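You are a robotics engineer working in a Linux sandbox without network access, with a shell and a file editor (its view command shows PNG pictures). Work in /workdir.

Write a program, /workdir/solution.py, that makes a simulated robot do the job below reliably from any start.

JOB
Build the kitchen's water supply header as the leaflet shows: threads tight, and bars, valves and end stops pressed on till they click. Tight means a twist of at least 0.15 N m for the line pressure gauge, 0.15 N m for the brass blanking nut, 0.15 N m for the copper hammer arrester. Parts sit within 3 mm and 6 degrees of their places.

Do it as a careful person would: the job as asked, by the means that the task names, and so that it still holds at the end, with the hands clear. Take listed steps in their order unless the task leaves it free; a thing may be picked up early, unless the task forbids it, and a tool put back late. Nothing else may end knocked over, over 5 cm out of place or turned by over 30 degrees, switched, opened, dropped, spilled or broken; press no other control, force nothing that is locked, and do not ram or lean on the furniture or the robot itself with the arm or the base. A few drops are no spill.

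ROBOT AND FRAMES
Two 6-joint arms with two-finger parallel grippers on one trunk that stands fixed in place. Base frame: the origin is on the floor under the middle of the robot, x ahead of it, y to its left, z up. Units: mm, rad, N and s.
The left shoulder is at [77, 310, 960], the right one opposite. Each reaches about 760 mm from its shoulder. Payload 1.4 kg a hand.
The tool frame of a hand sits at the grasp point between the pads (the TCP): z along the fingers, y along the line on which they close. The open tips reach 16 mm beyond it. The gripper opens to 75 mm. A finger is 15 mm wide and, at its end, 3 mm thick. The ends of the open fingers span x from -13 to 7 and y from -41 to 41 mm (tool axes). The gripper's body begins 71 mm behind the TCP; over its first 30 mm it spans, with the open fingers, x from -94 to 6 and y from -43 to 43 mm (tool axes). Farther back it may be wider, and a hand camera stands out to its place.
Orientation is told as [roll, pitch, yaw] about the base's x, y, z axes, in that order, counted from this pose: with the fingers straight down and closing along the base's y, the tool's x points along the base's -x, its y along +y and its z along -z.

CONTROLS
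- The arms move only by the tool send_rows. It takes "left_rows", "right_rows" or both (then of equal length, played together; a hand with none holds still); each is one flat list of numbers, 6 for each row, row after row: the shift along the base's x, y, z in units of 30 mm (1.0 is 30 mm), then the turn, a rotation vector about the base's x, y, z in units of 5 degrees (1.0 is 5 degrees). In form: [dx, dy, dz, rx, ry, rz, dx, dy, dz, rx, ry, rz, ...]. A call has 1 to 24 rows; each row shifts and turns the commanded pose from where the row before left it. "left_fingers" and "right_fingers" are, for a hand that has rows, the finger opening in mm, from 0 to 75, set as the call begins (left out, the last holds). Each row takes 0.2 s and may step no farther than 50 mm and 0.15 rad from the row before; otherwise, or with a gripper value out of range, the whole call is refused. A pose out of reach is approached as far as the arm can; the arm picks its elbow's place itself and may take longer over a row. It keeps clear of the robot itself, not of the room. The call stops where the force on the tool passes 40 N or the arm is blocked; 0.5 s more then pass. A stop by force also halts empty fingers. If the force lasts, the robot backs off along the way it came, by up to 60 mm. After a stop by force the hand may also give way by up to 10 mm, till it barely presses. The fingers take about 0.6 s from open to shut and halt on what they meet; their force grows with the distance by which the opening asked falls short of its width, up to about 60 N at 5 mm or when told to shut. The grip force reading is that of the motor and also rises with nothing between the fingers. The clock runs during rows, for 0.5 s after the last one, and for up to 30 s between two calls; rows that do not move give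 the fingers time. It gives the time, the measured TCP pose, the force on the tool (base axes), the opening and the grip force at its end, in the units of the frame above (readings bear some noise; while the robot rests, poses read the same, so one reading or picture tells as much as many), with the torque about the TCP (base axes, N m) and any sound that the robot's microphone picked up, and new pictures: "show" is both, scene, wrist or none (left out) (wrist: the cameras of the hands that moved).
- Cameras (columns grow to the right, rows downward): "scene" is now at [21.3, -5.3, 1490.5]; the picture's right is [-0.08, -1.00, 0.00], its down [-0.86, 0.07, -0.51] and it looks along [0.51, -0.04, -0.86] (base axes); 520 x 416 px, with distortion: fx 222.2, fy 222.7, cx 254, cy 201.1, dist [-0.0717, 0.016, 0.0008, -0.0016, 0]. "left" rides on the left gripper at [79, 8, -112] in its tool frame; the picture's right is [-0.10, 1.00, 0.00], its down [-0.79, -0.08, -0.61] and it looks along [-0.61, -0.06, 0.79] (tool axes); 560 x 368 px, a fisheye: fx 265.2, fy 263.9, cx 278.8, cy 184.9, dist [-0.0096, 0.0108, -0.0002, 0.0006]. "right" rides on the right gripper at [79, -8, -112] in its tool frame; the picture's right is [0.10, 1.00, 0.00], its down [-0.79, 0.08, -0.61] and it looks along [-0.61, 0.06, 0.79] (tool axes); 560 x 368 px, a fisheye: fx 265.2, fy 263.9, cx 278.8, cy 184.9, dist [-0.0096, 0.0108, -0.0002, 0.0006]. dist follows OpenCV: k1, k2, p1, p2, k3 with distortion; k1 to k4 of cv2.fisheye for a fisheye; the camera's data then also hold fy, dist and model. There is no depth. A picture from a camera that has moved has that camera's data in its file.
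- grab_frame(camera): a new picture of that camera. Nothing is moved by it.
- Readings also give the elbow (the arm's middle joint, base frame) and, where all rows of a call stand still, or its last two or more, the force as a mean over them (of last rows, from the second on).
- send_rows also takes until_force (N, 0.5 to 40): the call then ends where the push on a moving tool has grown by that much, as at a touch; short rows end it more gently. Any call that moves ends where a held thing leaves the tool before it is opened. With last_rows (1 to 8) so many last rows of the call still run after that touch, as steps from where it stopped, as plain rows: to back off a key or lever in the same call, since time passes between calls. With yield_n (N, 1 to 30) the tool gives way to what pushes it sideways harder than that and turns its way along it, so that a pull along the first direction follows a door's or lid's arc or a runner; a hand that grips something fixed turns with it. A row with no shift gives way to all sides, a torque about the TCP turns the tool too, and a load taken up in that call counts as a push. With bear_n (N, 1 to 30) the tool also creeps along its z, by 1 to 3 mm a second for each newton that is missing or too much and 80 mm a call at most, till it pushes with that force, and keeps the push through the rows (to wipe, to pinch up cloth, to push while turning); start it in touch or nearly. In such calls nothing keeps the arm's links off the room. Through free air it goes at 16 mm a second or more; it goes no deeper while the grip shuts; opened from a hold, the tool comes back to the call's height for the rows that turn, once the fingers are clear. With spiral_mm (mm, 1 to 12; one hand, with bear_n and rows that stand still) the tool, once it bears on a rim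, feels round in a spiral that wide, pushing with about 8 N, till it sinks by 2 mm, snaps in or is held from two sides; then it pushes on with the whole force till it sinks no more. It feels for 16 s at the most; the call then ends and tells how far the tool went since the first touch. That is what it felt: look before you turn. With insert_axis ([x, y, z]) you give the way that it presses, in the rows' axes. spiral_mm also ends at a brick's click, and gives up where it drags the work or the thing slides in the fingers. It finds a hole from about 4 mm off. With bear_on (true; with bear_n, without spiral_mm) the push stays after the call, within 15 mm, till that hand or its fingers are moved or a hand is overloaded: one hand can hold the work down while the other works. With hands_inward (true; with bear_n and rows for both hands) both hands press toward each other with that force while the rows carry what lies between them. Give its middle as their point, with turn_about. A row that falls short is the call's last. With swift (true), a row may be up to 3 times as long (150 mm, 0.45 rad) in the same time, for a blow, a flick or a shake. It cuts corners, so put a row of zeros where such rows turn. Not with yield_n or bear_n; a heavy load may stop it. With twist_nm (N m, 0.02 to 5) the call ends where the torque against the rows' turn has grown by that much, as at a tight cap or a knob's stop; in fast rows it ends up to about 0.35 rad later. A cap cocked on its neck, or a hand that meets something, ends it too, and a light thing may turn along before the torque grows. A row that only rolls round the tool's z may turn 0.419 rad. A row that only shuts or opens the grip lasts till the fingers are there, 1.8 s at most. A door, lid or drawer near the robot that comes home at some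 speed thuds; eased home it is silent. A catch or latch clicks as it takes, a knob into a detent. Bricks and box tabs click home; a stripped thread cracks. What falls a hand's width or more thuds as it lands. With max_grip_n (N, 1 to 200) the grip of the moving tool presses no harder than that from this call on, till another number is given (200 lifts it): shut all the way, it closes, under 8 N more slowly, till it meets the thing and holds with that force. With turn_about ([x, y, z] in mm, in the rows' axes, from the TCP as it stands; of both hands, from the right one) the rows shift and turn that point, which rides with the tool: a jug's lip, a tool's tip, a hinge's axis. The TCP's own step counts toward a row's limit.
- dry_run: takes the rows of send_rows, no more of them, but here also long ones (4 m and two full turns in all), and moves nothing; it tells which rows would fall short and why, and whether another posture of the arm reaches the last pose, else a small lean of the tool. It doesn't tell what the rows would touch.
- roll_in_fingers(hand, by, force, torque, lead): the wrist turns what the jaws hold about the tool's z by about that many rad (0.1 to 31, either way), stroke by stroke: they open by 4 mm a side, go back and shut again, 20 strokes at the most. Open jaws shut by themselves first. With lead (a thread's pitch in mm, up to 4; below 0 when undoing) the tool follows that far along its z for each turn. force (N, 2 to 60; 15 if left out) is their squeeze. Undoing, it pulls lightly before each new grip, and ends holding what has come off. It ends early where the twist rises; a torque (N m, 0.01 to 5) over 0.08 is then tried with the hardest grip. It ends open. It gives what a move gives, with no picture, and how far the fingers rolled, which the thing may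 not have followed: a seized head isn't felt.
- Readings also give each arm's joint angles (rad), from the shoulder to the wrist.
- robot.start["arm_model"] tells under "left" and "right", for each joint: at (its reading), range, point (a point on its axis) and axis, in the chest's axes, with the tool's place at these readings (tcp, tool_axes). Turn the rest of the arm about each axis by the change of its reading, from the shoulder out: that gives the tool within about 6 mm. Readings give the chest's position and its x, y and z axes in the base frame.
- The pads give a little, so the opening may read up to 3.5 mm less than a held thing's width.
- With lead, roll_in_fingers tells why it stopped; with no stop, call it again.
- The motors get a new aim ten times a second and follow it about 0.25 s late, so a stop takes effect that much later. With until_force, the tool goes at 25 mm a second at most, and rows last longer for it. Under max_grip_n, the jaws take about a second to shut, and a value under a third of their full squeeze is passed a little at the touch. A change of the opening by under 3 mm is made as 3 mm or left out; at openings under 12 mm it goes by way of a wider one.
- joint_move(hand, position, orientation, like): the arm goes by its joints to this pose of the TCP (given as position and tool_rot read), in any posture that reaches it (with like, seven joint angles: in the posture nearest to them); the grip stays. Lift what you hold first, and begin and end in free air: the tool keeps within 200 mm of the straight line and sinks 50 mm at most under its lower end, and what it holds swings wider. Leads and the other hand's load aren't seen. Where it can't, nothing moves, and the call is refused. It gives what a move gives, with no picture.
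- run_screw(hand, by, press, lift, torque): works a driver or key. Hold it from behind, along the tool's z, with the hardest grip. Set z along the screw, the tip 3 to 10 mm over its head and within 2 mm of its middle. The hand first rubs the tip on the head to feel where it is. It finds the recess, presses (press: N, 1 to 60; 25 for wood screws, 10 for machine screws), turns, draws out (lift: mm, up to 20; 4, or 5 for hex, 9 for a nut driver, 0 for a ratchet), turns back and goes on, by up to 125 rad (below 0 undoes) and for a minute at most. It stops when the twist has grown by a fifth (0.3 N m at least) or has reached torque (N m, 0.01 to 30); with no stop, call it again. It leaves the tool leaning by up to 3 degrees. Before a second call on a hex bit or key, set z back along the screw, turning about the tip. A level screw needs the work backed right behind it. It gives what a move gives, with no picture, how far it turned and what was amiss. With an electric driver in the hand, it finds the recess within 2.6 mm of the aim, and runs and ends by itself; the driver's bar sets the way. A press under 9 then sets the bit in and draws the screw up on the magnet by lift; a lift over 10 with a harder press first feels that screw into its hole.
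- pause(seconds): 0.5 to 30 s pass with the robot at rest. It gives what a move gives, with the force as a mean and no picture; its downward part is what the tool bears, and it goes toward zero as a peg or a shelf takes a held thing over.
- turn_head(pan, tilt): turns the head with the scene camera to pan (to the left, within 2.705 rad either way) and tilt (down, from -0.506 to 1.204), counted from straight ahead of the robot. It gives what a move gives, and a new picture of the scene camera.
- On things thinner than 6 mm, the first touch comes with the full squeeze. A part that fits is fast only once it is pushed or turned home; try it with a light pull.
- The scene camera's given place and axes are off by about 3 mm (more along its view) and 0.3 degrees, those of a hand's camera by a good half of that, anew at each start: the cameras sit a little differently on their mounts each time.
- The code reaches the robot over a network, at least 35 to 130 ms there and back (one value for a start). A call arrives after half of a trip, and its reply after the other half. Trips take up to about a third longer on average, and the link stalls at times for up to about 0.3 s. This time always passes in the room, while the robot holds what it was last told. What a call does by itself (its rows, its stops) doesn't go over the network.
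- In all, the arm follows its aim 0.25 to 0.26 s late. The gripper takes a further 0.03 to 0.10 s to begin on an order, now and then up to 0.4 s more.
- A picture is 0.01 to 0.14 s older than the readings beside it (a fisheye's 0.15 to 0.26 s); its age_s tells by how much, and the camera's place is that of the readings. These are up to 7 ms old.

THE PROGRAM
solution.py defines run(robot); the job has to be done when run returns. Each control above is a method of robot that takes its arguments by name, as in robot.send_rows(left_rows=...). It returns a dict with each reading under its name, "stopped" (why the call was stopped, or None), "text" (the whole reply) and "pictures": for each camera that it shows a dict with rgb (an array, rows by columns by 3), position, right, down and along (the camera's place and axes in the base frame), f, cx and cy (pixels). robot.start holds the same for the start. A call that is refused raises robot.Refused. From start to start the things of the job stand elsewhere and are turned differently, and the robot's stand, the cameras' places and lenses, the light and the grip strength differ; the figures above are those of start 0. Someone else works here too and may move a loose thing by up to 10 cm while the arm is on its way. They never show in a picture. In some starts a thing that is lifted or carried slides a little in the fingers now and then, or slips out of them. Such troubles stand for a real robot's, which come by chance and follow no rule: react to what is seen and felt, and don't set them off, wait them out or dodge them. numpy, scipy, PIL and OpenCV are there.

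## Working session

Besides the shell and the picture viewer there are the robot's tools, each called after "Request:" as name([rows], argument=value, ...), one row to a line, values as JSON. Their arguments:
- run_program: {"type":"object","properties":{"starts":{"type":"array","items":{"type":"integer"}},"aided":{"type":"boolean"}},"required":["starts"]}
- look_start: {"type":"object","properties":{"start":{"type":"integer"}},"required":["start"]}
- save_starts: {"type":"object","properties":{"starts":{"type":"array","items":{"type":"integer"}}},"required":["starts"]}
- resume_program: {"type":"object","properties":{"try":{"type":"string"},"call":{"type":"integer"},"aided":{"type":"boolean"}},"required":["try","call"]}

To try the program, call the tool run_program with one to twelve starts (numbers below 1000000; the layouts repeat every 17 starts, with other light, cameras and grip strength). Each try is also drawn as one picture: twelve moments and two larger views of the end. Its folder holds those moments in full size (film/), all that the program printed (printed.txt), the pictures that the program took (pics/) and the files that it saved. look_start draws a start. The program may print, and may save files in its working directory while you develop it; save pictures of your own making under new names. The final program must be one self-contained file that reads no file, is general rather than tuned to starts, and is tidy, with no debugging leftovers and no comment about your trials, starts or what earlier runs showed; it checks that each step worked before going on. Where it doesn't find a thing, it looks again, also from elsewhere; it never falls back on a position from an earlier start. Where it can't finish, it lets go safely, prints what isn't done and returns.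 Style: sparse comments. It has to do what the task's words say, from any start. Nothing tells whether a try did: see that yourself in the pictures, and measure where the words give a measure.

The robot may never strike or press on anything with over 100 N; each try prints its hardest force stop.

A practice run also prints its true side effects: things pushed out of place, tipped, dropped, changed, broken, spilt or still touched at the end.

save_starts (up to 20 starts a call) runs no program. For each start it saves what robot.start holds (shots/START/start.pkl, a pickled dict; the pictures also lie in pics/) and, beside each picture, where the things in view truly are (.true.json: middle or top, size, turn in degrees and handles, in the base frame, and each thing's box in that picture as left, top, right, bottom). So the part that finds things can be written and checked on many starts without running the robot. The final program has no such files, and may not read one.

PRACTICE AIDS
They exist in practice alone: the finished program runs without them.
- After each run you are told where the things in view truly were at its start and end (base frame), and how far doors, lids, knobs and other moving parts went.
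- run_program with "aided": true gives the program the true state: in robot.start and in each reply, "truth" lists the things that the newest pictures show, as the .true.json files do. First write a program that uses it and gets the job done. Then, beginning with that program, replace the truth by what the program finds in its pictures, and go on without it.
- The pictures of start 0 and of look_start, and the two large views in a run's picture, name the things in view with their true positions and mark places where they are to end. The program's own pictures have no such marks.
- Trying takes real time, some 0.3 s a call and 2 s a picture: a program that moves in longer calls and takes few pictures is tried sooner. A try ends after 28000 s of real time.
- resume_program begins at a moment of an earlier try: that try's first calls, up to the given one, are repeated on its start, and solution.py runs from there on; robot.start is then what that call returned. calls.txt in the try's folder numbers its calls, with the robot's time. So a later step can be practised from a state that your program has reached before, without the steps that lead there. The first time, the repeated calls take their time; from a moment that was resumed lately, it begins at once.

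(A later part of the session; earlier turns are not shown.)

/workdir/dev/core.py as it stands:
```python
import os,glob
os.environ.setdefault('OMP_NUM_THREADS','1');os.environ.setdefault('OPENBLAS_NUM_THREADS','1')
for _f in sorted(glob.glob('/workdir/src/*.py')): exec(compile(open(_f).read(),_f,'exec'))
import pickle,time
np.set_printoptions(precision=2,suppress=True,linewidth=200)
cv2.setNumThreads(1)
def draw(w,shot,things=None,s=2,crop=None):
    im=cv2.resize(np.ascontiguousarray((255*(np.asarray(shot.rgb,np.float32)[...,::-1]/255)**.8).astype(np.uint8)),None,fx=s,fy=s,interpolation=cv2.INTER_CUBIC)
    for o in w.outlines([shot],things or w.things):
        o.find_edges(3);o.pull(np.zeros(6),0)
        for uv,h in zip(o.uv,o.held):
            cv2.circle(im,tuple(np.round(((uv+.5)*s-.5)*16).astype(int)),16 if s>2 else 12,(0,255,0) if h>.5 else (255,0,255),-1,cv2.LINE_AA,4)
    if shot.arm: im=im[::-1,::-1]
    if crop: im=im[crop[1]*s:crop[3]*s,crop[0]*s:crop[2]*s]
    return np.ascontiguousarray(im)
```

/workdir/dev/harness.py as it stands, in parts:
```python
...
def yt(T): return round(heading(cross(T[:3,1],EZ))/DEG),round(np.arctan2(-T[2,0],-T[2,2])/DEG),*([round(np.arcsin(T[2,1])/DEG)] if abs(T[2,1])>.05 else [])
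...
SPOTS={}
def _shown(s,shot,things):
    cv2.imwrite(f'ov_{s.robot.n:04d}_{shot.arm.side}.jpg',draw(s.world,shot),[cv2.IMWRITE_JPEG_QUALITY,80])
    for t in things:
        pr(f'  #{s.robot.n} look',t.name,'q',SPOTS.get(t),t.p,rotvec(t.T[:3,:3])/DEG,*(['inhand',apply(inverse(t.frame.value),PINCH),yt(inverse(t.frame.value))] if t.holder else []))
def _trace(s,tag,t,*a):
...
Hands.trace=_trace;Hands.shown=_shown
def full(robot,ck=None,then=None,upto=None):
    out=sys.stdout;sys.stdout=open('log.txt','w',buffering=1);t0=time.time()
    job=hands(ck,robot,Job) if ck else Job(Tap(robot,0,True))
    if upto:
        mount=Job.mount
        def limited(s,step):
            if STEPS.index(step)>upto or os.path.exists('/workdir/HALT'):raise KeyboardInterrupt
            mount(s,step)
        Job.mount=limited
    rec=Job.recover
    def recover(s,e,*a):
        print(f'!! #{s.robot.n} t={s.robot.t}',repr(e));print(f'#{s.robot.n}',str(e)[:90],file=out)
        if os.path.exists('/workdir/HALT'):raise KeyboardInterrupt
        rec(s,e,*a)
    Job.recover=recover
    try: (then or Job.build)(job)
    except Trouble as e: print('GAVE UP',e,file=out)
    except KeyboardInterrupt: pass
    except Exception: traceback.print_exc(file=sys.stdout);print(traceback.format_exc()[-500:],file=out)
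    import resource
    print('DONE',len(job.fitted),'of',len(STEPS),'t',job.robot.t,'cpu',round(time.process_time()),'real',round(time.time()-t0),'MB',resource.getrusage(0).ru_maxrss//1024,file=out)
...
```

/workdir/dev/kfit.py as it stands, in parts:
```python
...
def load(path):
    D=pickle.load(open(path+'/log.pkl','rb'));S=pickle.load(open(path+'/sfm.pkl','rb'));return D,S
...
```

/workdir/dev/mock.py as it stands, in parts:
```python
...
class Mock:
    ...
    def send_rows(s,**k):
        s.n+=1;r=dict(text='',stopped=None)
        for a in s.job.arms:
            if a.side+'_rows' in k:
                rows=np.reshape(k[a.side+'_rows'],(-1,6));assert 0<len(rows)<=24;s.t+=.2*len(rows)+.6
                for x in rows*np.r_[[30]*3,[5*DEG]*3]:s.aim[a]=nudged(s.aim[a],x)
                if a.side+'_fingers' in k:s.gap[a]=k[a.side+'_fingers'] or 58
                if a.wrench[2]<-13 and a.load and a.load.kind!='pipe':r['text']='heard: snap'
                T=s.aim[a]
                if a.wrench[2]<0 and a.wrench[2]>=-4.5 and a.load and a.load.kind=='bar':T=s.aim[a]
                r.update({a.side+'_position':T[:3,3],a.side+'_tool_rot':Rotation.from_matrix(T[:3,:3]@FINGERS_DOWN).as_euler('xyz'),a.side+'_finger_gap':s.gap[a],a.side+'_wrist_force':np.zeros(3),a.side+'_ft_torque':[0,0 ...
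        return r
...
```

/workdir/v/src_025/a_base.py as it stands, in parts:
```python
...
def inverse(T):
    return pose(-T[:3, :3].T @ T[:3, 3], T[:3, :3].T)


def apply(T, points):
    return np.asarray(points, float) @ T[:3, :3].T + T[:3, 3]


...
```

```bash
cd /workdir; sed -i "s/k\[a.side+'_fingers'\] or 58/k[a.side+'_fingers'] or WIDTHS[min(job.parts,key=lambda t:norm(apply(t.T,t.shape.middle)-a.T[:3,3])).kind]/" dev/mock.py; cd dev; time python3 mock.py 025_start74/ck_stock.pkl > /tmp/o.txt 2>&1; cut -c1-150 /tmp/o.txt | grep -v "press\|lower\|screw" | tail -32
```

```text
LEG red valve right False 8.6 h [-0.8  2.3 59.2] from (10, -4) to (80, 68) [438.4  -0.6 739.5] [0. 0. 1.]
LEG red valve left True 0.5 h [ 0.  0. 40.] from (-40, 40) to (-10, 40) [638.7  89.3 793.8] [-0. -0.  1.]
  #385 t=635.2999999999993 check red valve [0. 0. 0.] [ 0. -0.  0.]
LEG blue valve right True 0.6 h [ 0.  0. 40.] from (76, 45) to (-10, 45) [538.5  29.6 793.7] [-0. -0.  1.]
  #412 t=675.6999999999989 check blue valve [0. 0. 0.] [ 0. -0.  0.]
LEG blue valve right True 0.4 h [ 0.  0. 40.] from (76, 30) to (-10, 30) [538.3 -30.4 793.7] [-0. -0.  1.]
  #437 t=711.0999999999985 check blue valve [0. 0. 0.] [ 0. -0.  0.]
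LEG blue valve right True 2.3 h [ 0.  0. 40.] from (66, 65) to (-20, 65) [538.7  89.6 793.7] [-0. -0.  1.]
  #463 t=749.099999999998 check blue valve [0. 0. 0.] [ 0. -0.  0.]
LEG arrester left False 2.6 h [ 0.  0. 45.] from (3, 25) to (0, 25) [438.4  79.4 739.5] [0. 0. 1.]
LEG arrester right True 0.4 h [ 0.  0. 45.] from (50, 45) to (40, 45) [638.1 -90.7 793.7] [-0. -0.  1.]
  #505 t=816.7999999999975 stroke arrester right [ 0.  0. 45.] 90.0 54.6
LEG red pipe left True 0.5 h [ 0.  0. 52.] from (-59, 50) to (-30, 50) [638.5  29.2 830.7] [0. 0. 1.]
  #616 t=1010.3999999999959 check red pipe [0. 0. 0.] [ 0.  0. 30.]
LEG red pipe right True 0.9 h [ 0.  0. 52.] from (66, 60) to (30, 60) [638.7  89.2 830.8] [0. 0. 1.]
  #642 t=1050.1999999999953 check red pipe [0. 0. 0.] [  0.   0. -40.]
LEG blue pipe right True 0.3 h [ 0.  0. 52.] from (-56, 40) to (30, 40) [538.5  29.5 830.7] [0. 0. 1.]
  #666 t=1083.9999999999943 check blue pipe [0. 0. 0.] [ 0.  0. 80.]
LEG blue pipe right True 0.3 h [ 0.  0. 52.] from (-19, 30) to (30, 30) [538.3 -30.5 830.7] [0. 0. 1.]
  #690 t=1115.3999999999933 check blue pipe [0. 0. 0.] [ 0.  0. 50.]
LEG blue pipe right True 0.4 h [ 0.  0. 52.] from (0, 45) to (30, 45) [538.7  89.5 830.7] [0. 0. 1.]
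  #715 t=1149.7999999999925 check blue pipe [0. 0. 0.] [ 0.  0. 30.]
LEG stop left True 1.3 h [ 0.  0. 20.] from (-67, 50) to (-30, 50) [638.5  29.2 887.1] [0. 0. 1.]
  #739 t=1187.3999999999917 check stop [0. 0. 0.] [ 0.  0. 30.]
LEG stop left True 1.2 h [ 0.  0. 20.] from (-44, 50) to (-20, 50) [638.7  89.2 887.2] [0. 0. 1.]
  #764 t=1219.999999999991 check stop [0. 0. 0.] [ 0.  0. 20.]
LEG stop left True 1.1 h [ 0.  0. 20.] from (46, 35) to (-40, 35) [538.5  29.5 887.1] [0. 0. 1.]
  #789 t=1254.9999999999905 check stop [0. 0. 0.] [ -0.  -0. -90.]
LEG stop left True 1.2 h [ 0.  0. 20.] from (-7, 40) to (-30, 40) [538.3 -30.5 887.1] [0. 0. 1.]
  #814 t=1289.7999999999897 check stop [0. 0. 0.] [  0.   0. -30.]
LEG stop left True 1.0 h [ 0.  0. 20.] from (-76, 30) to (-20, 30) [538.7  89.5 887.1] [0. 0. 1.]
  #839 t=1323.399999999989 check stop [0. 0. 0.] [ 0.  0. 50.]
real	1m7.606s
user	1m6.403s
sys	0m1.176s
```

```bash
cd /workdir; python3 - <<'EOF'
import json,glob
f=glob.glob('shots/0/pics/*right.true.json')[0];print(open(f).read()[:700])
import sys;sys.path.insert(0,'dev')
EOF
grep -l '"truth"' runs/*/printed.txt 2>/dev/null | head -3; free -m
```

```text
{"time_s": 0.0, "things": [{"name": "red test pipe", "centre": [367.0, -225.0, 787.0], "size": [16.0, 16.0, 75.0], "yaw": -91.0, "tilt": 0, "foot_top_z": [750.0, 825.0], "box": [426, 167, 451, 199]}, {"name": "red test pipe", "centre": [535.0, -227.0, 787.0], "size": [16.0, 16.0, 75.0], "yaw": -91.0, "tilt": 0, "foot_top_z": [750.0, 825.0]}, {"name": "blue test pipe", "centre": [423.0, -226.0, 787.0], "size": [16.0, 16.0, 75.0], "yaw": -91.0, "tilt": 0, "foot_top_z": [750.0, 825.0], "box": [413, 194, 436, 226]}, {"name": "blue test pipe", "centre": [591.0, -228.0, 787.0], "size": [16.0, 16.0, 75.0], "yaw": -91.0,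 "tilt": 0, "foot_top_z": [750.0, 825.0]}, {"name": "blue test pipe", "centre": 
               total        used        free      shared  buff/cache   available
Mem:            3984         321        3517          13         371        3663
Swap:              0           0           0
```

```bash
cd /workdir; python3 - <<'EOF'
s=open('dev/harness.py').read()
s=s.replace("""def _shown(s,shot,things):""","""def terr(s,t):
    tr=getattr(s.robot,'truth',None);tr=tr.get('things') if isinstance(tr,dict) else tr
    c=apply(t.T,t.shape.corners);c=(c.min(0)+c.max(0))/2
    C=[x for x in tr or () if t.kind in x['name'] and t.colour in x['name'] and 'centre' in x]
    if not C:return []
    x=min(C,key=lambda x:norm(c-x['centre']))
    return ['err',c-x['centre'],'tilt',x.get('tilt')] if norm(c-x['centre'])<25 else []
def _shown(s,shot,things):""")
s=s.replace("""yt(inverse(t.frame.value))] if t.holder else []))""","""yt(inverse(t.frame.value))] if t.holder else []),*terr(s,t))""")
s=s.replace("""        if os.path.exists('/workdir/HALT'):raise KeyboardInterrupt
        rec""","""        count[0]+=1
        if os.path.exists('/workdir/HALT') or count[0]>most or s.robot.t>until:raise KeyboardInterrupt
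        rec""").replace("    rec=Job.recover\n","    rec=Job.recover;count=[0]\n").replace("upto=None):","upto=None,most=7,until=2000):")
open('dev/harness.py','w').write(s)
EOF
cat > solution.py <<'EOF'
import sys; sys.path.insert(0,'/workdir/dev')
from harness import *
def run(robot): full(robot)
EOF
cp -r src v/src_027; cd dev; python3 -c "
from harness import *
import pickle
d=pickle.load(open('/workdir/shots/0/start.pkl','rb'));print(d.keys())
import glob
for f in sorted(glob.glob('/workdir/runs/0*/calls.pkl'))[:12]:
    n,name,kw,r=pickle.load(open(f,'rb'))
    if r.get('truth'):print(f,type(r['truth']),str(r['truth'])[:200]);break
"
```

```text
dict_keys(['stopped', 'text', 'time', 'left_position', 'left_tool_rot', 'left_wrist_force', 'left_ft_torque', 'left_finger_gap', 'left_finger_force', 'left_joint angles', 'left_elbow', 'right_position', 'right_tool_rot', 'right_wrist_force', 'right_ft_torque', 'right_finger_gap', 'right_finger_force', 'right_joint angles', 'right_elbow', 'chest position', 'chest axes', 'head pan, tilt', 'pictures', 'arm_model'])
/workdir/runs/006_start3/calls.pkl <class 'list'> [{'name': 'red test pipe', 'centre': [373.0, -213.0, 787.0], 'size': [16.0, 16.0, 75.0], 'yaw': -92.0, 'tilt': 0, 'foot_top_z': [750.0, 825.0]}, {'name': 'red test pipe', 'centre': [541.0, -220.0, 787
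```

Request:
run_program(starts=[85,86,88,90,91,94,97,99], aided=true)

```text
start 85: the program ran to its end; ended at 1537 s after 938 calls; force stops 0; side effects: none; picture: runs/027_start85/film.png
truly, at the start (base frame, mm): red test pipe middle [367.0, -225.0, 787.0], turned -91.0 degrees; red test pipe middle [535.0, -227.0, 787.0], turned -91.0 degrees; blue test pipe middle [423.0, -226.0, 787.0], turned -91.0 degrees; blue test pipe middle [591.0, -228.0, 787.0], turned -91.0 degrees; blue test pipe middle [479.0, -226.0, 787.0], turned -91.0 degrees; red header bar middle [461.0, 421.0, 773.0], turned 6.0 degrees; red push-fit valve middle [319.0, -287.0, 755.0], turned -164.0 degrees; brass end stop middle [365.0, 268.0, 763.0], turned -84.0 degrees; red push-fit valve middle [535.0, -299.0, 779.0], turned -1.0 degrees; brass end stop middle [532.0, 285.0, 763.0], turned -84.0 degrees; blue header bar middle [477.0, -364.0, 773.0], turned -1.0 degrees; blue push-fit valve middle [423.0, -298.0, 779.0], turned -1.0 degrees; brass end stop middle [420.0, 274.0, 763.0], turned -84.0 degrees; blue push-fit valve middle [591.0, -300.0, 779.0], turned -1.0 degrees; brass end stop middle [588.0, 290.0, 763.0], turned -84.0 degrees; blue push-fit valve middle [479.0, -298.0, 779.0], turned -1.0 degrees
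truly, at the end (base frame, mm): red test pipe middle [588.0, 30.0, 868.0], turned -68.0 degrees; red test pipe middle [588.0, 90.0, 868.0], turned -161.0 degrees; blue test pipe middle [488.0, 30.0, 868.0], turned -25.0 degrees; blue test pipe middle [489.0, 90.0, 868.0], turned -64.0 degrees; blue test pipe middle [488.0, -31.0, 868.0], turned -26.0 degrees; red header bar middle [588.0, 11.0, 789.0], turned -90.0 degrees; red push-fit valve middle [582.0, 90.0, 823.0], turned -90.0 degrees; brass end stop middle [489.0, 90.0, 900.0], turned 177.0 degrees; red push-fit valve middle [583.0, 32.0, 823.0], turned -113.0 degrees; brass end stop middle [488.0, -31.0, 900.0], turned -161.0 degrees; blue header bar middle [488.0, 11.0, 789.0], turned -90.0 degrees; blue push-fit valve middle [482.0, 30.0, 823.0], turned -91.0 degrees; brass end stop middle [488.0, 30.0, 900.0], turned 180.0 degrees; blue push-fit valve middle [482.0, 90.0, 823.0], turned -90.0 degrees; brass end stop middle [588.0, 90.0, 900.0], turned -107.0 degrees; blue push-fit valve middle [482.0, -30.0, 823.0], turned -90.0 degrees
#874 stopped in row 5 (left hand): the held thing left the tool; the commanded pose is now the 
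#875 the stop isn't in the fingers
DONE 20 of 20 t 1537.4 cpu 147 real 3095 MB 261

start 86: the program ran to its end; ended at 1890 s after 1027 calls; force stops 0; side effects: none; picture: runs/027_start86/film.png
truly, at the start (base frame, mm): red test pipe middle [373.0, -218.0, 787.0], turned -97.0 degrees; red test pipe middle [540.0, -238.0, 787.0], turned -97.0 degrees; blue test pipe middle [428.0, -225.0, 787.0], turned -97.0 degrees; blue test pipe middle [595.0, -245.0, 787.0], turned -97.0 degrees; blue test pipe middle [484.0, -231.0, 787.0], turned -97.0 degrees; red header bar middle [456.0, 388.0, 773.0], turned 1.0 degrees; red push-fit valve middle [364.0, -289.0, 779.0], turned -7.0 degrees; brass end stop middle [348.0, 244.0, 763.0], turned -89.0 degrees; red push-fit valve middle [531.0, -309.0, 779.0], turned -7.0 degrees; brass end stop middle [516.0, 248.0, 763.0], turned -89.0 degrees; blue header bar middle [467.0, -368.0, 773.0], turned -7.0 degrees; blue push-fit valve middle [420.0, -296.0, 779.0], turned -7.0 degrees; brass end stop middle [404.0, 245.0, 763.0], turned -89.0 degrees; blue push-fit valve middle [587.0, -316.0, 779.0], turned -7.0 degrees; brass end stop middle [572.0, 249.0, 763.0], turned -89.0 degrees; blue push-fit valve middle [475.0, -303.0, 779.0], turned -7.0 degrees
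truly, at the end (base frame, mm): red test pipe middle [588.0, 30.0, 868.0], turned -69.0 degrees; red test pipe middle [589.0, 90.0, 868.0], turned -129.0 degrees; blue test pipe middle [488.0, 30.0, 868.0], turned -138.0 degrees; blue test pipe middle [487.0, 90.0, 868.0], turned -87.0 degrees; blue test pipe middle [488.0, -30.0, 868.0], turned -129.0 degrees; red header bar middle [588.0, 11.0, 789.0], turned -90.0 degrees; red push-fit valve middle [582.0, 90.0, 823.0], turned -90.0 degrees; brass end stop middle [487.0, 90.0, 901.0], turned 153.0 degrees; red push-fit valve middle [582.0, 30.0, 823.0], turned -91.0 degrees; brass end stop middle [588.0, 30.0, 900.0], turned -57.0 degrees; blue header bar middle [488.0, 11.0, 789.0], turned -90.0 degrees; blue push-fit valve middle [482.0, -30.0, 823.0], turned -90.0 degrees; brass end stop middle [488.0, 30.0, 900.0], turned -55.0 degrees; blue push-fit valve middle [482.0, 90.0, 824.0], turned -91.0 degrees; brass end stop middle [488.0, -30.0, 900.0], turned -129.0 degrees; blue push-fit valve middle [482.0, 30.0, 823.0], turned -90.0 degrees
#155 the gauge can't be found
#584 the red valve sits badly in the fingers
#699 the left arm can't reach [588. -89. 908.]
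DONE 20 of 20 t 1889.5 cpu 278 real 3572 MB 260

start 88: the program ran to its end; ended at 1491 s after 949 calls; force stops 0; side effects: none; picture: runs/027_start88/film.png
truly, at the start (base frame, mm): red test pipe middle [373.0, -213.0, 787.0], turned -92.0 degrees; red test pipe middle [541.0, -220.0, 787.0], turned -92.0 degrees; blue test pipe middle [429.0, -215.0, 787.0], turned -92.0 degrees; blue test pipe middle [597.0, -222.0, 787.0], turned -92.0 degrees; blue test pipe middle [485.0, -217.0, 787.0], turned -92.0 degrees; red header bar middle [470.0, 356.0, 773.0], turned 4.0 degrees; red push-fit valve middle [370.0, -285.0, 779.0], turned -2.0 degrees; brass end stop middle [370.0, 206.0, 763.0], turned -86.0 degrees; red push-fit valve middle [538.0, -292.0, 779.0], turned -2.0 degrees; brass end stop middle [537.0, 219.0, 763.0], turned -86.0 degrees; blue header bar middle [479.0, -355.0, 773.0], turned -2.0 degrees; blue push-fit valve middle [426.0, -287.0, 779.0], turned -2.0 degrees; brass end stop middle [426.0, 211.0, 763.0], turned -86.0 degrees; blue push-fit valve middle [594.0, -294.0, 779.0], turned -2.0 degrees; brass end stop middle [593.0, 223.0, 763.0], turned -86.0 degrees; blue push-fit valve middle [482.0, -289.0, 779.0], turned -2.0 degrees
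truly, at the end (base frame, mm): red test pipe middle [588.0, 30.0, 868.0], turned -68.0 degrees; red test pipe middle [588.0, 90.0, 868.0], turned -133.0 degrees; blue test pipe middle [489.0, 30.0, 868.0], turned -3.0 degrees; blue test pipe middle [488.0, 90.0, 868.0], turned -69.0 degrees; blue test pipe middle [488.0, -31.0, 868.0], turned -90.0 degrees; red header bar middle [588.0, 11.0, 789.0], turned -90.0 degrees; red push-fit valve middle [582.0, 30.0, 823.0], turned -90.0 degrees; brass end stop middle [487.0, 90.0, 900.0], turned -33.0 degrees; red push-fit valve middle [582.0, 90.0, 823.0], turned -89.0 degrees; brass end stop middle [588.0, 30.0, 900.0], turned -73.0 degrees; blue header bar middle [488.0, 11.0, 789.0], turned -90.0 degrees; blue push-fit valve middle [482.0, 30.0, 823.0], turned -90.0 degrees; brass end stop middle [489.0, 30.0, 900.0], turned -32.0 degrees; blue push-fit valve middle [482.0, 90.0, 823.0], turned -89.0 degrees; brass end stop middle [488.0, -31.0, 900.0], turned -118.0 degrees; blue push-fit valve middle [482.0, -30.0, 823.0], turned -90.0 degrees
DONE 20 of 20 t 1490.5 cpu 144 real 3030 MB 265

start 90: the program ran to its end; ended at 1029 s after 571 calls; force stops 0; side effects: none; picture: runs/027_start90/film.png
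truly, at the start (base frame, mm): red test pipe middle [354.0, -190.0, 787.0], turned -85.0 degrees; red test pipe middle [521.0, -177.0, 787.0], turned -85.0 degrees; blue test pipe middle [410.0, -185.0, 787.0], turned -85.0 degrees; blue test pipe middle [577.0, -172.0, 787.0], turned -85.0 degrees; blue test pipe middle [466.0, -181.0, 787.0], turned -85.0 degrees; red header bar middle [494.0, 473.0, 773.0], turned 2.0 degrees; red push-fit valve middle [341.0, -249.0, 763.0], turned 163.0 degrees; brass end stop middle [387.0, 328.0, 763.0], turned -88.0 degrees; red push-fit valve middle [527.0, -248.0, 779.0], turned 5.0 degrees; brass end stop middle [555.0, 332.0, 763.0], turned -88.0 degrees; blue header bar middle [474.0, -358.0, 770.0], turned -10.0 degrees; blue push-fit valve middle [416.0, -257.0, 779.0], turned 5.0 degrees; brass end stop middle [443.0, 329.0, 763.0], turned -88.0 degrees; blue push-fit valve middle [583.0, -244.0, 779.0], turned 5.0 degrees; brass end stop middle [611.0, 334.0, 763.0], turned -88.0 degrees; blue push-fit valve middle [471.0, -253.0, 779.0], turned 5.0 degrees
truly, at the end (base frame, mm): red test pipe middle [354.0, -190.0, 787.0], turned -85.0 degrees; red test pipe middle [521.0, -177.0, 787.0], turned -85.0 degrees; blue test pipe middle [410.0, -185.0, 787.0], turned -85.0 degrees; blue test pipe middle [577.0, -172.0, 787.0], turned -85.0 degrees; blue test pipe middle [466.0, -181.0, 787.0], turned -85.0 degrees; red header bar middle [588.0, 111.0, 789.0], turned -90.0 degrees; red push-fit valve middle [583.0, 190.0, 823.0], turned -90.0 degrees; brass end stop middle [387.0, 328.0, 763.0], turned -88.0 degrees; red push-fit valve middle [582.0, 130.0, 823.0], turned -90.0 degrees; blue header bar middle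 [488.0, 111.0, 789.0], turned -90.0 degrees; blue push-fit valve middle [482.0, 70.0, 823.0], turned -90.0 degrees; brass end stop middle [443.0, 329.0, 763.0], turned -88.0 degrees; blue push-fit valve middle [482.0, 190.0, 823.0], turned -90.0 degrees; brass end stop middle [611.0, 334.0, 763.0], turned -88.0 degrees; blue push-fit valve middle [482.0, 130.0, 823.0], turned -90.0 degrees; brass end stop middle [499.0, 331.0, 763.0], turned -88.0 degrees
#571 the left arm can't reach [585.  14. 876.]
#571 the left arm finds no free way
#571 the left arm finds no free way
#571 the left arm finds no free way
#571 the left arm finds no free way
#571 the left arm finds no free way
#571 the left arm finds no free way
GAVE UP the arrester at port 4 of the red bar won't go on
DONE 9 of 20 t 1029.2 cpu 120 real 1891 MB 270

start 91: the program ran to its end; ended at 2171 s after 922 calls; force stops 0; side effects: mf gauge on the floor; picture: runs/027_start91/film.png
truly, at the start (base frame, mm): red test pipe middle [412.0, -253.0, 787.0], turned -94.0 degrees; red test pipe middle [579.0, -264.0, 787.0], turned -94.0 degrees; blue test pipe middle [468.0, -256.0, 787.0], turned -94.0 degrees; blue test pipe middle [635.0, -268.0, 787.0], turned -94.0 degrees; blue test pipe middle [524.0, -260.0, 787.0], turned -94.0 degrees; red header bar middle [524.0, 406.0, 773.0], turned -6.0 degrees; red push-fit valve middle [357.0, -318.0, 754.0], turned 144.0 degrees; brass end stop middle [399.0, 276.0, 763.0], turned -96.0 degrees; red push-fit valve middle [575.0, -336.0, 779.0], turned -4.0 degrees; brass end stop middle [566.0, 259.0, 763.0], turned -96.0 degrees; blue header bar middle [531.0, -436.0, 771.0], turned 19.0 degrees; blue push-fit valve middle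 [463.0, -328.0, 779.0], turned -4.0 degrees; brass end stop middle [455.0, 270.0, 763.0], turned -96.0 degrees; blue push-fit valve middle [630.0, -339.0, 779.0], turned -4.0 degrees; brass end stop middle [622.0, 253.0, 763.0], turned -96.0 degrees; blue push-fit valve middle [519.0, -332.0, 779.0], turned -4.0 degrees
truly, at the end (base frame, mm): red test pipe middle [412.0, -253.0, 787.0], turned -94.0 degrees; red test pipe middle [579.0, -264.0, 787.0], turned -94.0 degrees; blue test pipe middle [468.0, -256.0, 787.0], turned -94.0 degrees; blue test pipe middle [635.0, -268.0, 787.0], turned -94.0 degrees; blue test pipe middle [524.0, -260.0, 787.0], turned -94.0 degrees; red header bar middle [638.0, 11.0, 789.0], turned -90.0 degrees; red push-fit valve middle [357.0, -318.0, 754.0], turned 143.0 degrees; brass end stop middle [399.0, 276.0, 763.0], turned -96.0 degrees; red push-fit valve middle [575.0, -336.0, 779.0], turned -4.0 degrees; brass end stop middle [566.0, 259.0, 763.0], turned -96.0 degrees; blue header bar middle [538.0, 11.0, 789.0], turned -90.0 degrees; blue push-fit valve middle [463.0, -328.0, 779.0], turned -4.0 degrees; brass end stop middle [455.0, 270.0, 763.0], turned -96.0 degrees; blue push-fit valve middle [630.0, -339.0, 779.0], turned -4.0 degrees; brass end stop middle [622.0, 253.0, 763.0], turned -96.0 degrees; blue push-fit valve middle [519.0, -332.0, 779.0], turned -4.0 degrees
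#292 stopped in row 8 (right hand): the held thing left the tool; the commanded pose is now the
#293 the gauge isn't in the fingers
#409 the gauge can't be found
#518 the gauge can't be found
#624 the gauge can't be found
#723 the gauge can't be found
#821 the gauge can't be found
#922 the gauge can't be found
DONE 3 of 20 t 2170.9 cpu 632 real 3468 MB 271

start 94: the program ran to its end; ended at 1715 s after 1001 calls; force stops 0; side effects: none; picture: runs/027_start94/film.png
truly, at the start (base frame, mm): red test pipe middle [410.0, -193.0, 787.0], turned -95.0 degrees; red test pipe middle [577.0, -208.0, 787.0], turned -95.0 degrees; blue test pipe middle [466.0, -198.0, 787.0], turned -95.0 degrees; blue test pipe middle [633.0, -213.0, 787.0], turned -95.0 degrees; blue test pipe middle [521.0, -203.0, 787.0], turned -95.0 degrees; red header bar middle [522.0, 412.0, 773.0], turned -2.0 degrees; red push-fit valve middle [403.0, -264.0, 779.0], turned -5.0 degrees; brass end stop middle [407.0, 274.0, 763.0], turned -92.0 degrees; red push-fit valve middle [570.0, -280.0, 779.0], turned -5.0 degrees; brass end stop middle [575.0, 269.0, 763.0], turned -92.0 degrees; blue header bar middle [508.0, -340.0, 773.0], turned -5.0 degrees; blue push-fit valve middle [459.0, -270.0, 779.0], turned -5.0 degrees; brass end stop middle [463.0, 272.0, 763.0], turned -92.0 degrees; blue push-fit valve middle [626.0, -285.0, 779.0], turned -5.0 degrees; brass end stop middle [687.0, 263.0, 752.0], turned 94.0 degrees; blue push-fit valve middle [515.0, -275.0, 779.0], turned -5.0 degrees
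truly, at the end (base frame, mm): red test pipe middle [638.0, 80.0, 868.0], turned -66.0 degrees; red test pipe middle [638.0, 140.0, 868.0], turned -65.0 degrees; blue test pipe middle [538.0, 79.0, 868.0], turned -32.0 degrees; blue test pipe middle [540.0, 139.0, 868.0], turned -80.0 degrees; blue test pipe middle [538.0, 20.0, 868.0], turned -27.0 degrees; red header bar middle [638.0, 61.0, 789.0], turned -90.0 degrees; red push-fit valve middle [632.0, 80.0, 823.0], turned -91.0 degrees; brass end stop middle [538.0, 20.0, 900.0], turned 176.0 degrees; red push-fit valve middle [632.0, 140.0, 823.0], turned -91.0 degrees; brass end stop middle [638.0, 80.0, 900.0], turned -165.0 degrees; blue header bar middle [538.0, 61.0, 789.0], turned -90.0 degrees; blue push-fit valve middle [532.0, 20.0, 823.0], turned -90.0 degrees; brass end stop middle [538.0, 78.0, 901.0], turned 151.0 degrees; blue push-fit valve middle [533.0, 139.0, 824.0], turned -88.0 degrees; brass end stop middle [399.0, 100.0, 752.0], turned 123.0 degrees; blue push-fit valve middle [532.0, 80.0, 824.0], turned -93.0 degrees
#600 the left arm can't reach [633. -36. 904.]
#962 the stop isn't in the fingers
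#974 stopped in row 1 (left hand): the arm was blocked (forearm on something outside); the comm
#978 stopped in row 5 (left hand): the arm was blocked (forearm on something outside); the comm
#986 stopped in row 1 (left hand): the arm was blocked (forearm on something outside); the comm
#991 stopped in row 1 (left hand): the arm was blocked (forearm on something outside); the comm
#997 stopped in row 1 (left hand): the arm was blocked (forearm on something outside); the comm
#1001 stopped in row 5 (left hand): the arm was blocked (forearm on something outside); the comm
DONE 19 of 20 t 1714.7 cpu 164 real 3326 MB 261

start 97: the program ran to its end; ended at 1771 s after 971 calls; force stops 0; side effects: none; picture: runs/027_start97/film.png
truly, at the start (base frame, mm): red test pipe middle [401.0, -225.0, 787.0], turned -87.0 degrees; red test pipe middle [569.0, -217.0, 787.0], turned -87.0 degrees; blue test pipe middle [457.0, -222.0, 787.0], turned -87.0 degrees; blue test pipe middle [624.0, -214.0, 787.0], turned -87.0 degrees; blue test pipe middle [513.0, -219.0, 787.0], turned -87.0 degrees; red header bar middle [514.0, 393.0, 773.0], turned 1.0 degrees; red push-fit valve middle [367.0, -293.0, 754.0], turned 177.0 degrees; brass end stop middle [407.0, 249.0, 763.0], turned -89.0 degrees; red push-fit valve middle [572.0, -288.0, 779.0], turned 3.0 degrees; brass end stop middle [575.0, 253.0, 763.0], turned -89.0 degrees; blue header bar middle [519.0, -357.0, 773.0], turned 3.0 degrees; blue push-fit valve middle [460.0, -294.0, 779.0], turned 3.0 degrees; brass end stop middle [463.0, 250.0, 763.0], turned -89.0 degrees; blue push-fit valve middle [647.0, -278.0, 763.0], turned -1.0 degrees; brass end stop middle [631.0, 254.0, 763.0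], turned -89.0 degrees; blue push-fit valve middle [516.0, -291.0, 779.0], turned 3.0 degrees
truly, at the end (base frame, mm): red test pipe middle [638.0, 30.0, 868.0], turned -63.0 degrees; red test pipe middle [639.0, 90.0, 868.0], turned -130.0 degrees; blue test pipe middle [538.0, 30.0, 868.0], turned -10.0 degrees; blue test pipe middle [539.0, 90.0, 868.0], turned -64.0 degrees; blue test pipe middle [538.0, -30.0, 868.0], turned -109.0 degrees; red header bar middle [638.0, 11.0, 789.0], turned -90.0 degrees; red push-fit valve middle [633.0, 87.0, 823.0], turned -59.0 degrees; brass end stop middle [539.0, 90.0, 900.0], turned -172.0 degrees; red push-fit valve middle [632.0, 30.0, 823.0], turned -89.0 degrees; brass end stop middle [638.0, 30.0, 900.0], turned -165.0 degrees; blue header bar middle [538.0, 11.0, 789.0], turned -90.0 degrees; blue push-fit valve middle [532.0, 30.0, 823.0], turned -90.0 degrees; brass end stop middle [538.0, -30.0, 900.0], turned -58.0 degrees; blue push-fit valve middle [532.0, 90.0, 823.0], turned -89.0 degrees; brass end stop middle [639.0, 90.0, 900.0], turned -110.0 degrees; blue push-fit valve middle [532.0, -30.0, 823.0], turned -92.0 degrees
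#454 the red valve hasn't clicked
#593 the blue valve hasn't clicked
#673 the right arm can't reach [634. -89. 872.]
DONE 20 of 20 t 1770.6 cpu 189 real 3409 MB 271

start 99: the program ran to its end; ended at 661 s after 369 calls; force stops 0; side effects: none; picture: runs/027_start99/film.png
truly, at the start (base frame, mm): red test pipe middle [412.0, -184.0, 787.0], turned -88.0 degrees; red test pipe middle [580.0, -179.0, 787.0], turned -88.0 degrees; blue test pipe middle [468.0, -183.0, 787.0], turned -88.0 degrees; blue test pipe middle [636.0, -177.0, 787.0], turned -88.0 degrees; blue test pipe middle [524.0, -181.0, 787.0], turned -88.0 degrees; red header bar middle [546.0, 444.0, 773.0], turned -2.0 degrees; red push-fit valve middle [369.0, -259.0, 755.0], turned -165.0 degrees; brass end stop middle [377.0, 310.0, 752.0], turned 84.0 degrees; red push-fit valve middle [582.0, -251.0, 779.0], turned 2.0 degrees; brass end stop middle [599.0, 300.0, 763.0], turned -92.0 degrees; blue header bar middle [528.0, -319.0, 773.0], turned 2.0 degrees; blue push-fit valve middle [470.0, -255.0, 779.0], turned 2.0 degrees; brass end stop middle [487.0, 304.0, 763.0], turned -92.0 degrees; blue push-fit valve middle [638.0, -249.0, 779.0], turned 2.0 degrees; brass end stop middle [655.0, 298.0, 763.0], turned -92.0 degrees; blue push-fit valve middle [526.0, -253.0, 779.0], turned 2.0 degrees
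truly, at the end (base frame, mm): red test pipe middle [412.0, -184.0, 787.0], turned -88.0 degrees; red test pipe middle [580.0, -179.0, 787.0], turned -88.0 degrees; blue test pipe middle [468.0, -183.0, 787.0], turned -88.0 degrees; blue test pipe middle [636.0, -177.0, 787.0], turned -88.0 degrees; blue test pipe middle [524.0, -181.0, 787.0], turned -88.0 degrees; red header bar middle [638.0, 61.0, 789.0], turned -90.0 degrees; red push-fit valve middle [369.0, -259.0, 755.0], turned -165.0 degrees; brass end stop middle [377.0, 310.0, 752.0], turned 84.0 degrees; red push-fit valve middle [582.0, -251.0, 779.0], turned 2.0 degrees; brass end stop middle [599.0, 300.0, 763.0], turned -92.0 degrees; blue header bar middle [538.0, 61.0, 789.0], turned -90.0 degrees; blue push-fit valve middle [470.0, -255.0, 779.0], turned 2.0 degrees; brass end stop middle [487.0, 304.0, 763.0], turned -92.0 degrees; blue push-fit valve middle [638.0, -249.0, 779.0], turned 2.0 degrees; brass end stop middle [655.0, 298.0, 763.0], turned -92.0 degrees; blue push-fit valve middle [526.0, -253.0, 779.0], turned 2.0 degrees
#68 stopped in row 5 (left hand): the held thing left the tool; the commanded pose is now the 
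#69 the red bar isn't in the fingers
#187 the nut has left its thread
#232 the nut has left its thread
#260 the nut has left its thread
#288 the nut has left its thread
#314 the nut has left its thread
#369 the nut has left its thread
DONE 2 of 20 t 661.1 cpu 95 real 1172 MB 273
```

View /workdir/runs/027_start88/film.png

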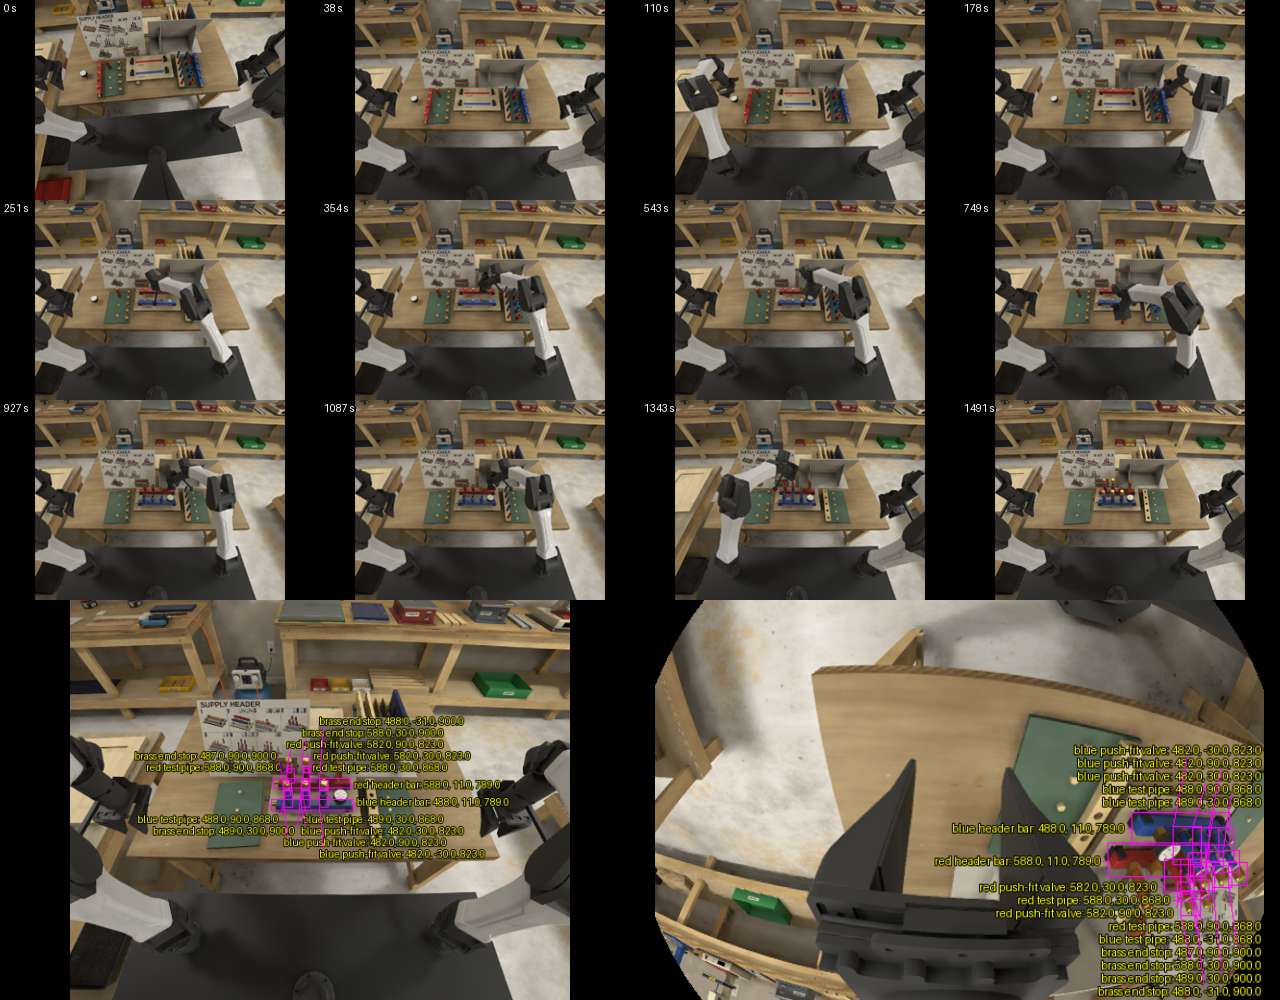

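```bash
cd /workdir/runs; awk '/checkpoint 01/{f=1} f' 027_start99/log.txt | grep -v " turn " | cut -c1-170 | head -50; ls 027_start99 | grep -v "^ov_" | tr '\n' ' '
```

```text
== checkpoint 01 at call 142 t=260.3 cpu 74
LEG nut left True 5.1 h [ 0.2  1.4 23.8] from (-62, 50) to (-10, 49) [634.2  18.1 793.6] [ 0. -0.  1.]
  #145 look nut q [59] [649.6 237.9 739.6] [-0.2 -0.3 38.7]
  #151 look nut q [62] [632.2  15.7 814.3] [ 0.6  0.4 90.3] inhand [-0.3  1.4 25.1] (-101, 50)
  #157 t=287.5 lower nut 0 [ 0. -0.  0.] [-0.7 -0.5  9.6  0.3  0.1 -0.2]
  #158 look nut q [50, 46, 62] [632.7  18.6 802.4] [-0.5 -0.5 95.3] inhand [-0.6 -0.  25.1] (-107, 48)
  #158 t=287.5 lower nut 0 [ 0. -0.  0.] [-1.5  0.4  8.8 -0.  -1.4  5.5]
  #160 look nut q [51, 49, 68] [633.9  18.6 802.2] [-0.6  0.3 60.5] inhand [ 0.3  1.7 24.8] (-119, 46)
  #163 t=294.6 stroke nut right [ 0.  0. 17.] 60.0 57
  #166 look nut q [68] [640.   16.4 803.7] [ 0.2 -0.6 60.2]
  #174 t=314.9 screw nut 1 10.0 0 60.0 1.1
  #178 t=321.7 screw nut 2 9.8 0 120.0 0.8
  #182 t=328.8 screw nut 3 9.5 0 180.0 0.8
  #187 look nut q [63] [640.   16.5 802.8] [   0.8    0.7 -166.1]
!! #187 t=336.0 Lost('the nut has left its thread')
the nut has left its thread
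  #193 t=349.2 examine nut [634.5  18.1 800.9] [-0. -0.  1.] 1 64 53 6
  #193 t=349.2 stroke nut right [ 0.  0. 17.] 60.0 57
  #196 look nut q [68] [637.8  17.9 801. ] [   0.1    0.6 -165.8]
  #202 t=368.9 screw nut 1 6.8 0 60.0 1.5
  #206 t=376.3 screw nut 2 6.6 0 120.0 1.4
  #210 t=383.5 screw nut 3 6.3 0 180.0 1.5
  #215 look nut q [57, 56] [637.9  16.8 800.5] [ -3.4   0.9 -41. ]
  #215 t=390.8 screw nut 4 6.9 0 0.0 1.7
  #219 t=398.4 screw nut 5 6.6 0 60.0 1.7
  #223 t=405.5 screw nut 6 6.4 0 120.0 1.7
  #227 t=412.7 screw nut 7 6.1 0 180.0 1.7
  #232 look nut q [54, 59] [638.3  16.6 799.8] [ 0.2 -1.2 75.7]
!! #232 t=420.4 Lost('the nut has left its thread')
the nut has left its thread
  #238 t=433.7 examine nut [634.6  18.1 799. ] [-0. -0.  1.] 1 64 52 4
  #238 t=433.7 stroke nut right [ 0.  0. 17.] 60.0 57
  #241 look nut q [27, 67] [642.2  16.7 800.4] [ 0.7 -0.6 75.7]
  #247 t=453.3 screw nut 1 5.0 0 60.0 1.5
  #251 t=461.2 screw nut 2 4.7 0 120.0 0.8
  #255 t=468.9 screw nut 3 4.5 0 180.0 1.3
  #260 look nut q [68] [640.6  16.8 798.7] [  -3.4   -4.3 -166.1]
!! #260 t=476.2 Lost('the nut has left its thread')
the nut has left its thread
  #266 t=489.3 examine nut [634.3  17.7 798.2] [0. 0. 1.] 1 65 55 12
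  #266 t=489.3 stroke nut right [ 0.  0. 17.] 60.0 57
  #269 look nut q [67] [638.2  17.6 798.2] [  -0.2    0.3 -165.6]
  #275 t=510.1 screw nut 1 4.2 0 60.0 1.5
  #279 t=517.9 screw nut 2 3.9 0 120.0 2.3
  #283 t=525.2 screw nut 3 3.7 0 180.0 1.5
  #288 look nut q [61] [638.1  17.6 797.4] [ -3.5   1.1 -33.1]
!! #288 t=532.6 Lost('the nut has left its thread')
the nut has left its thread
  #293 t=539.0 examine nut [634.4  17.8 797. ] [0. 0. 1.] 1 70 60 13
  #293 t=539.0 stroke nut right [ 0.  0. 17.] 60.0 57
calls.pkl calls.txt ck_00.pkl ck_01.pkl ck_stock.pkl film film.png log.txt pics printed.txt solution.py 
```

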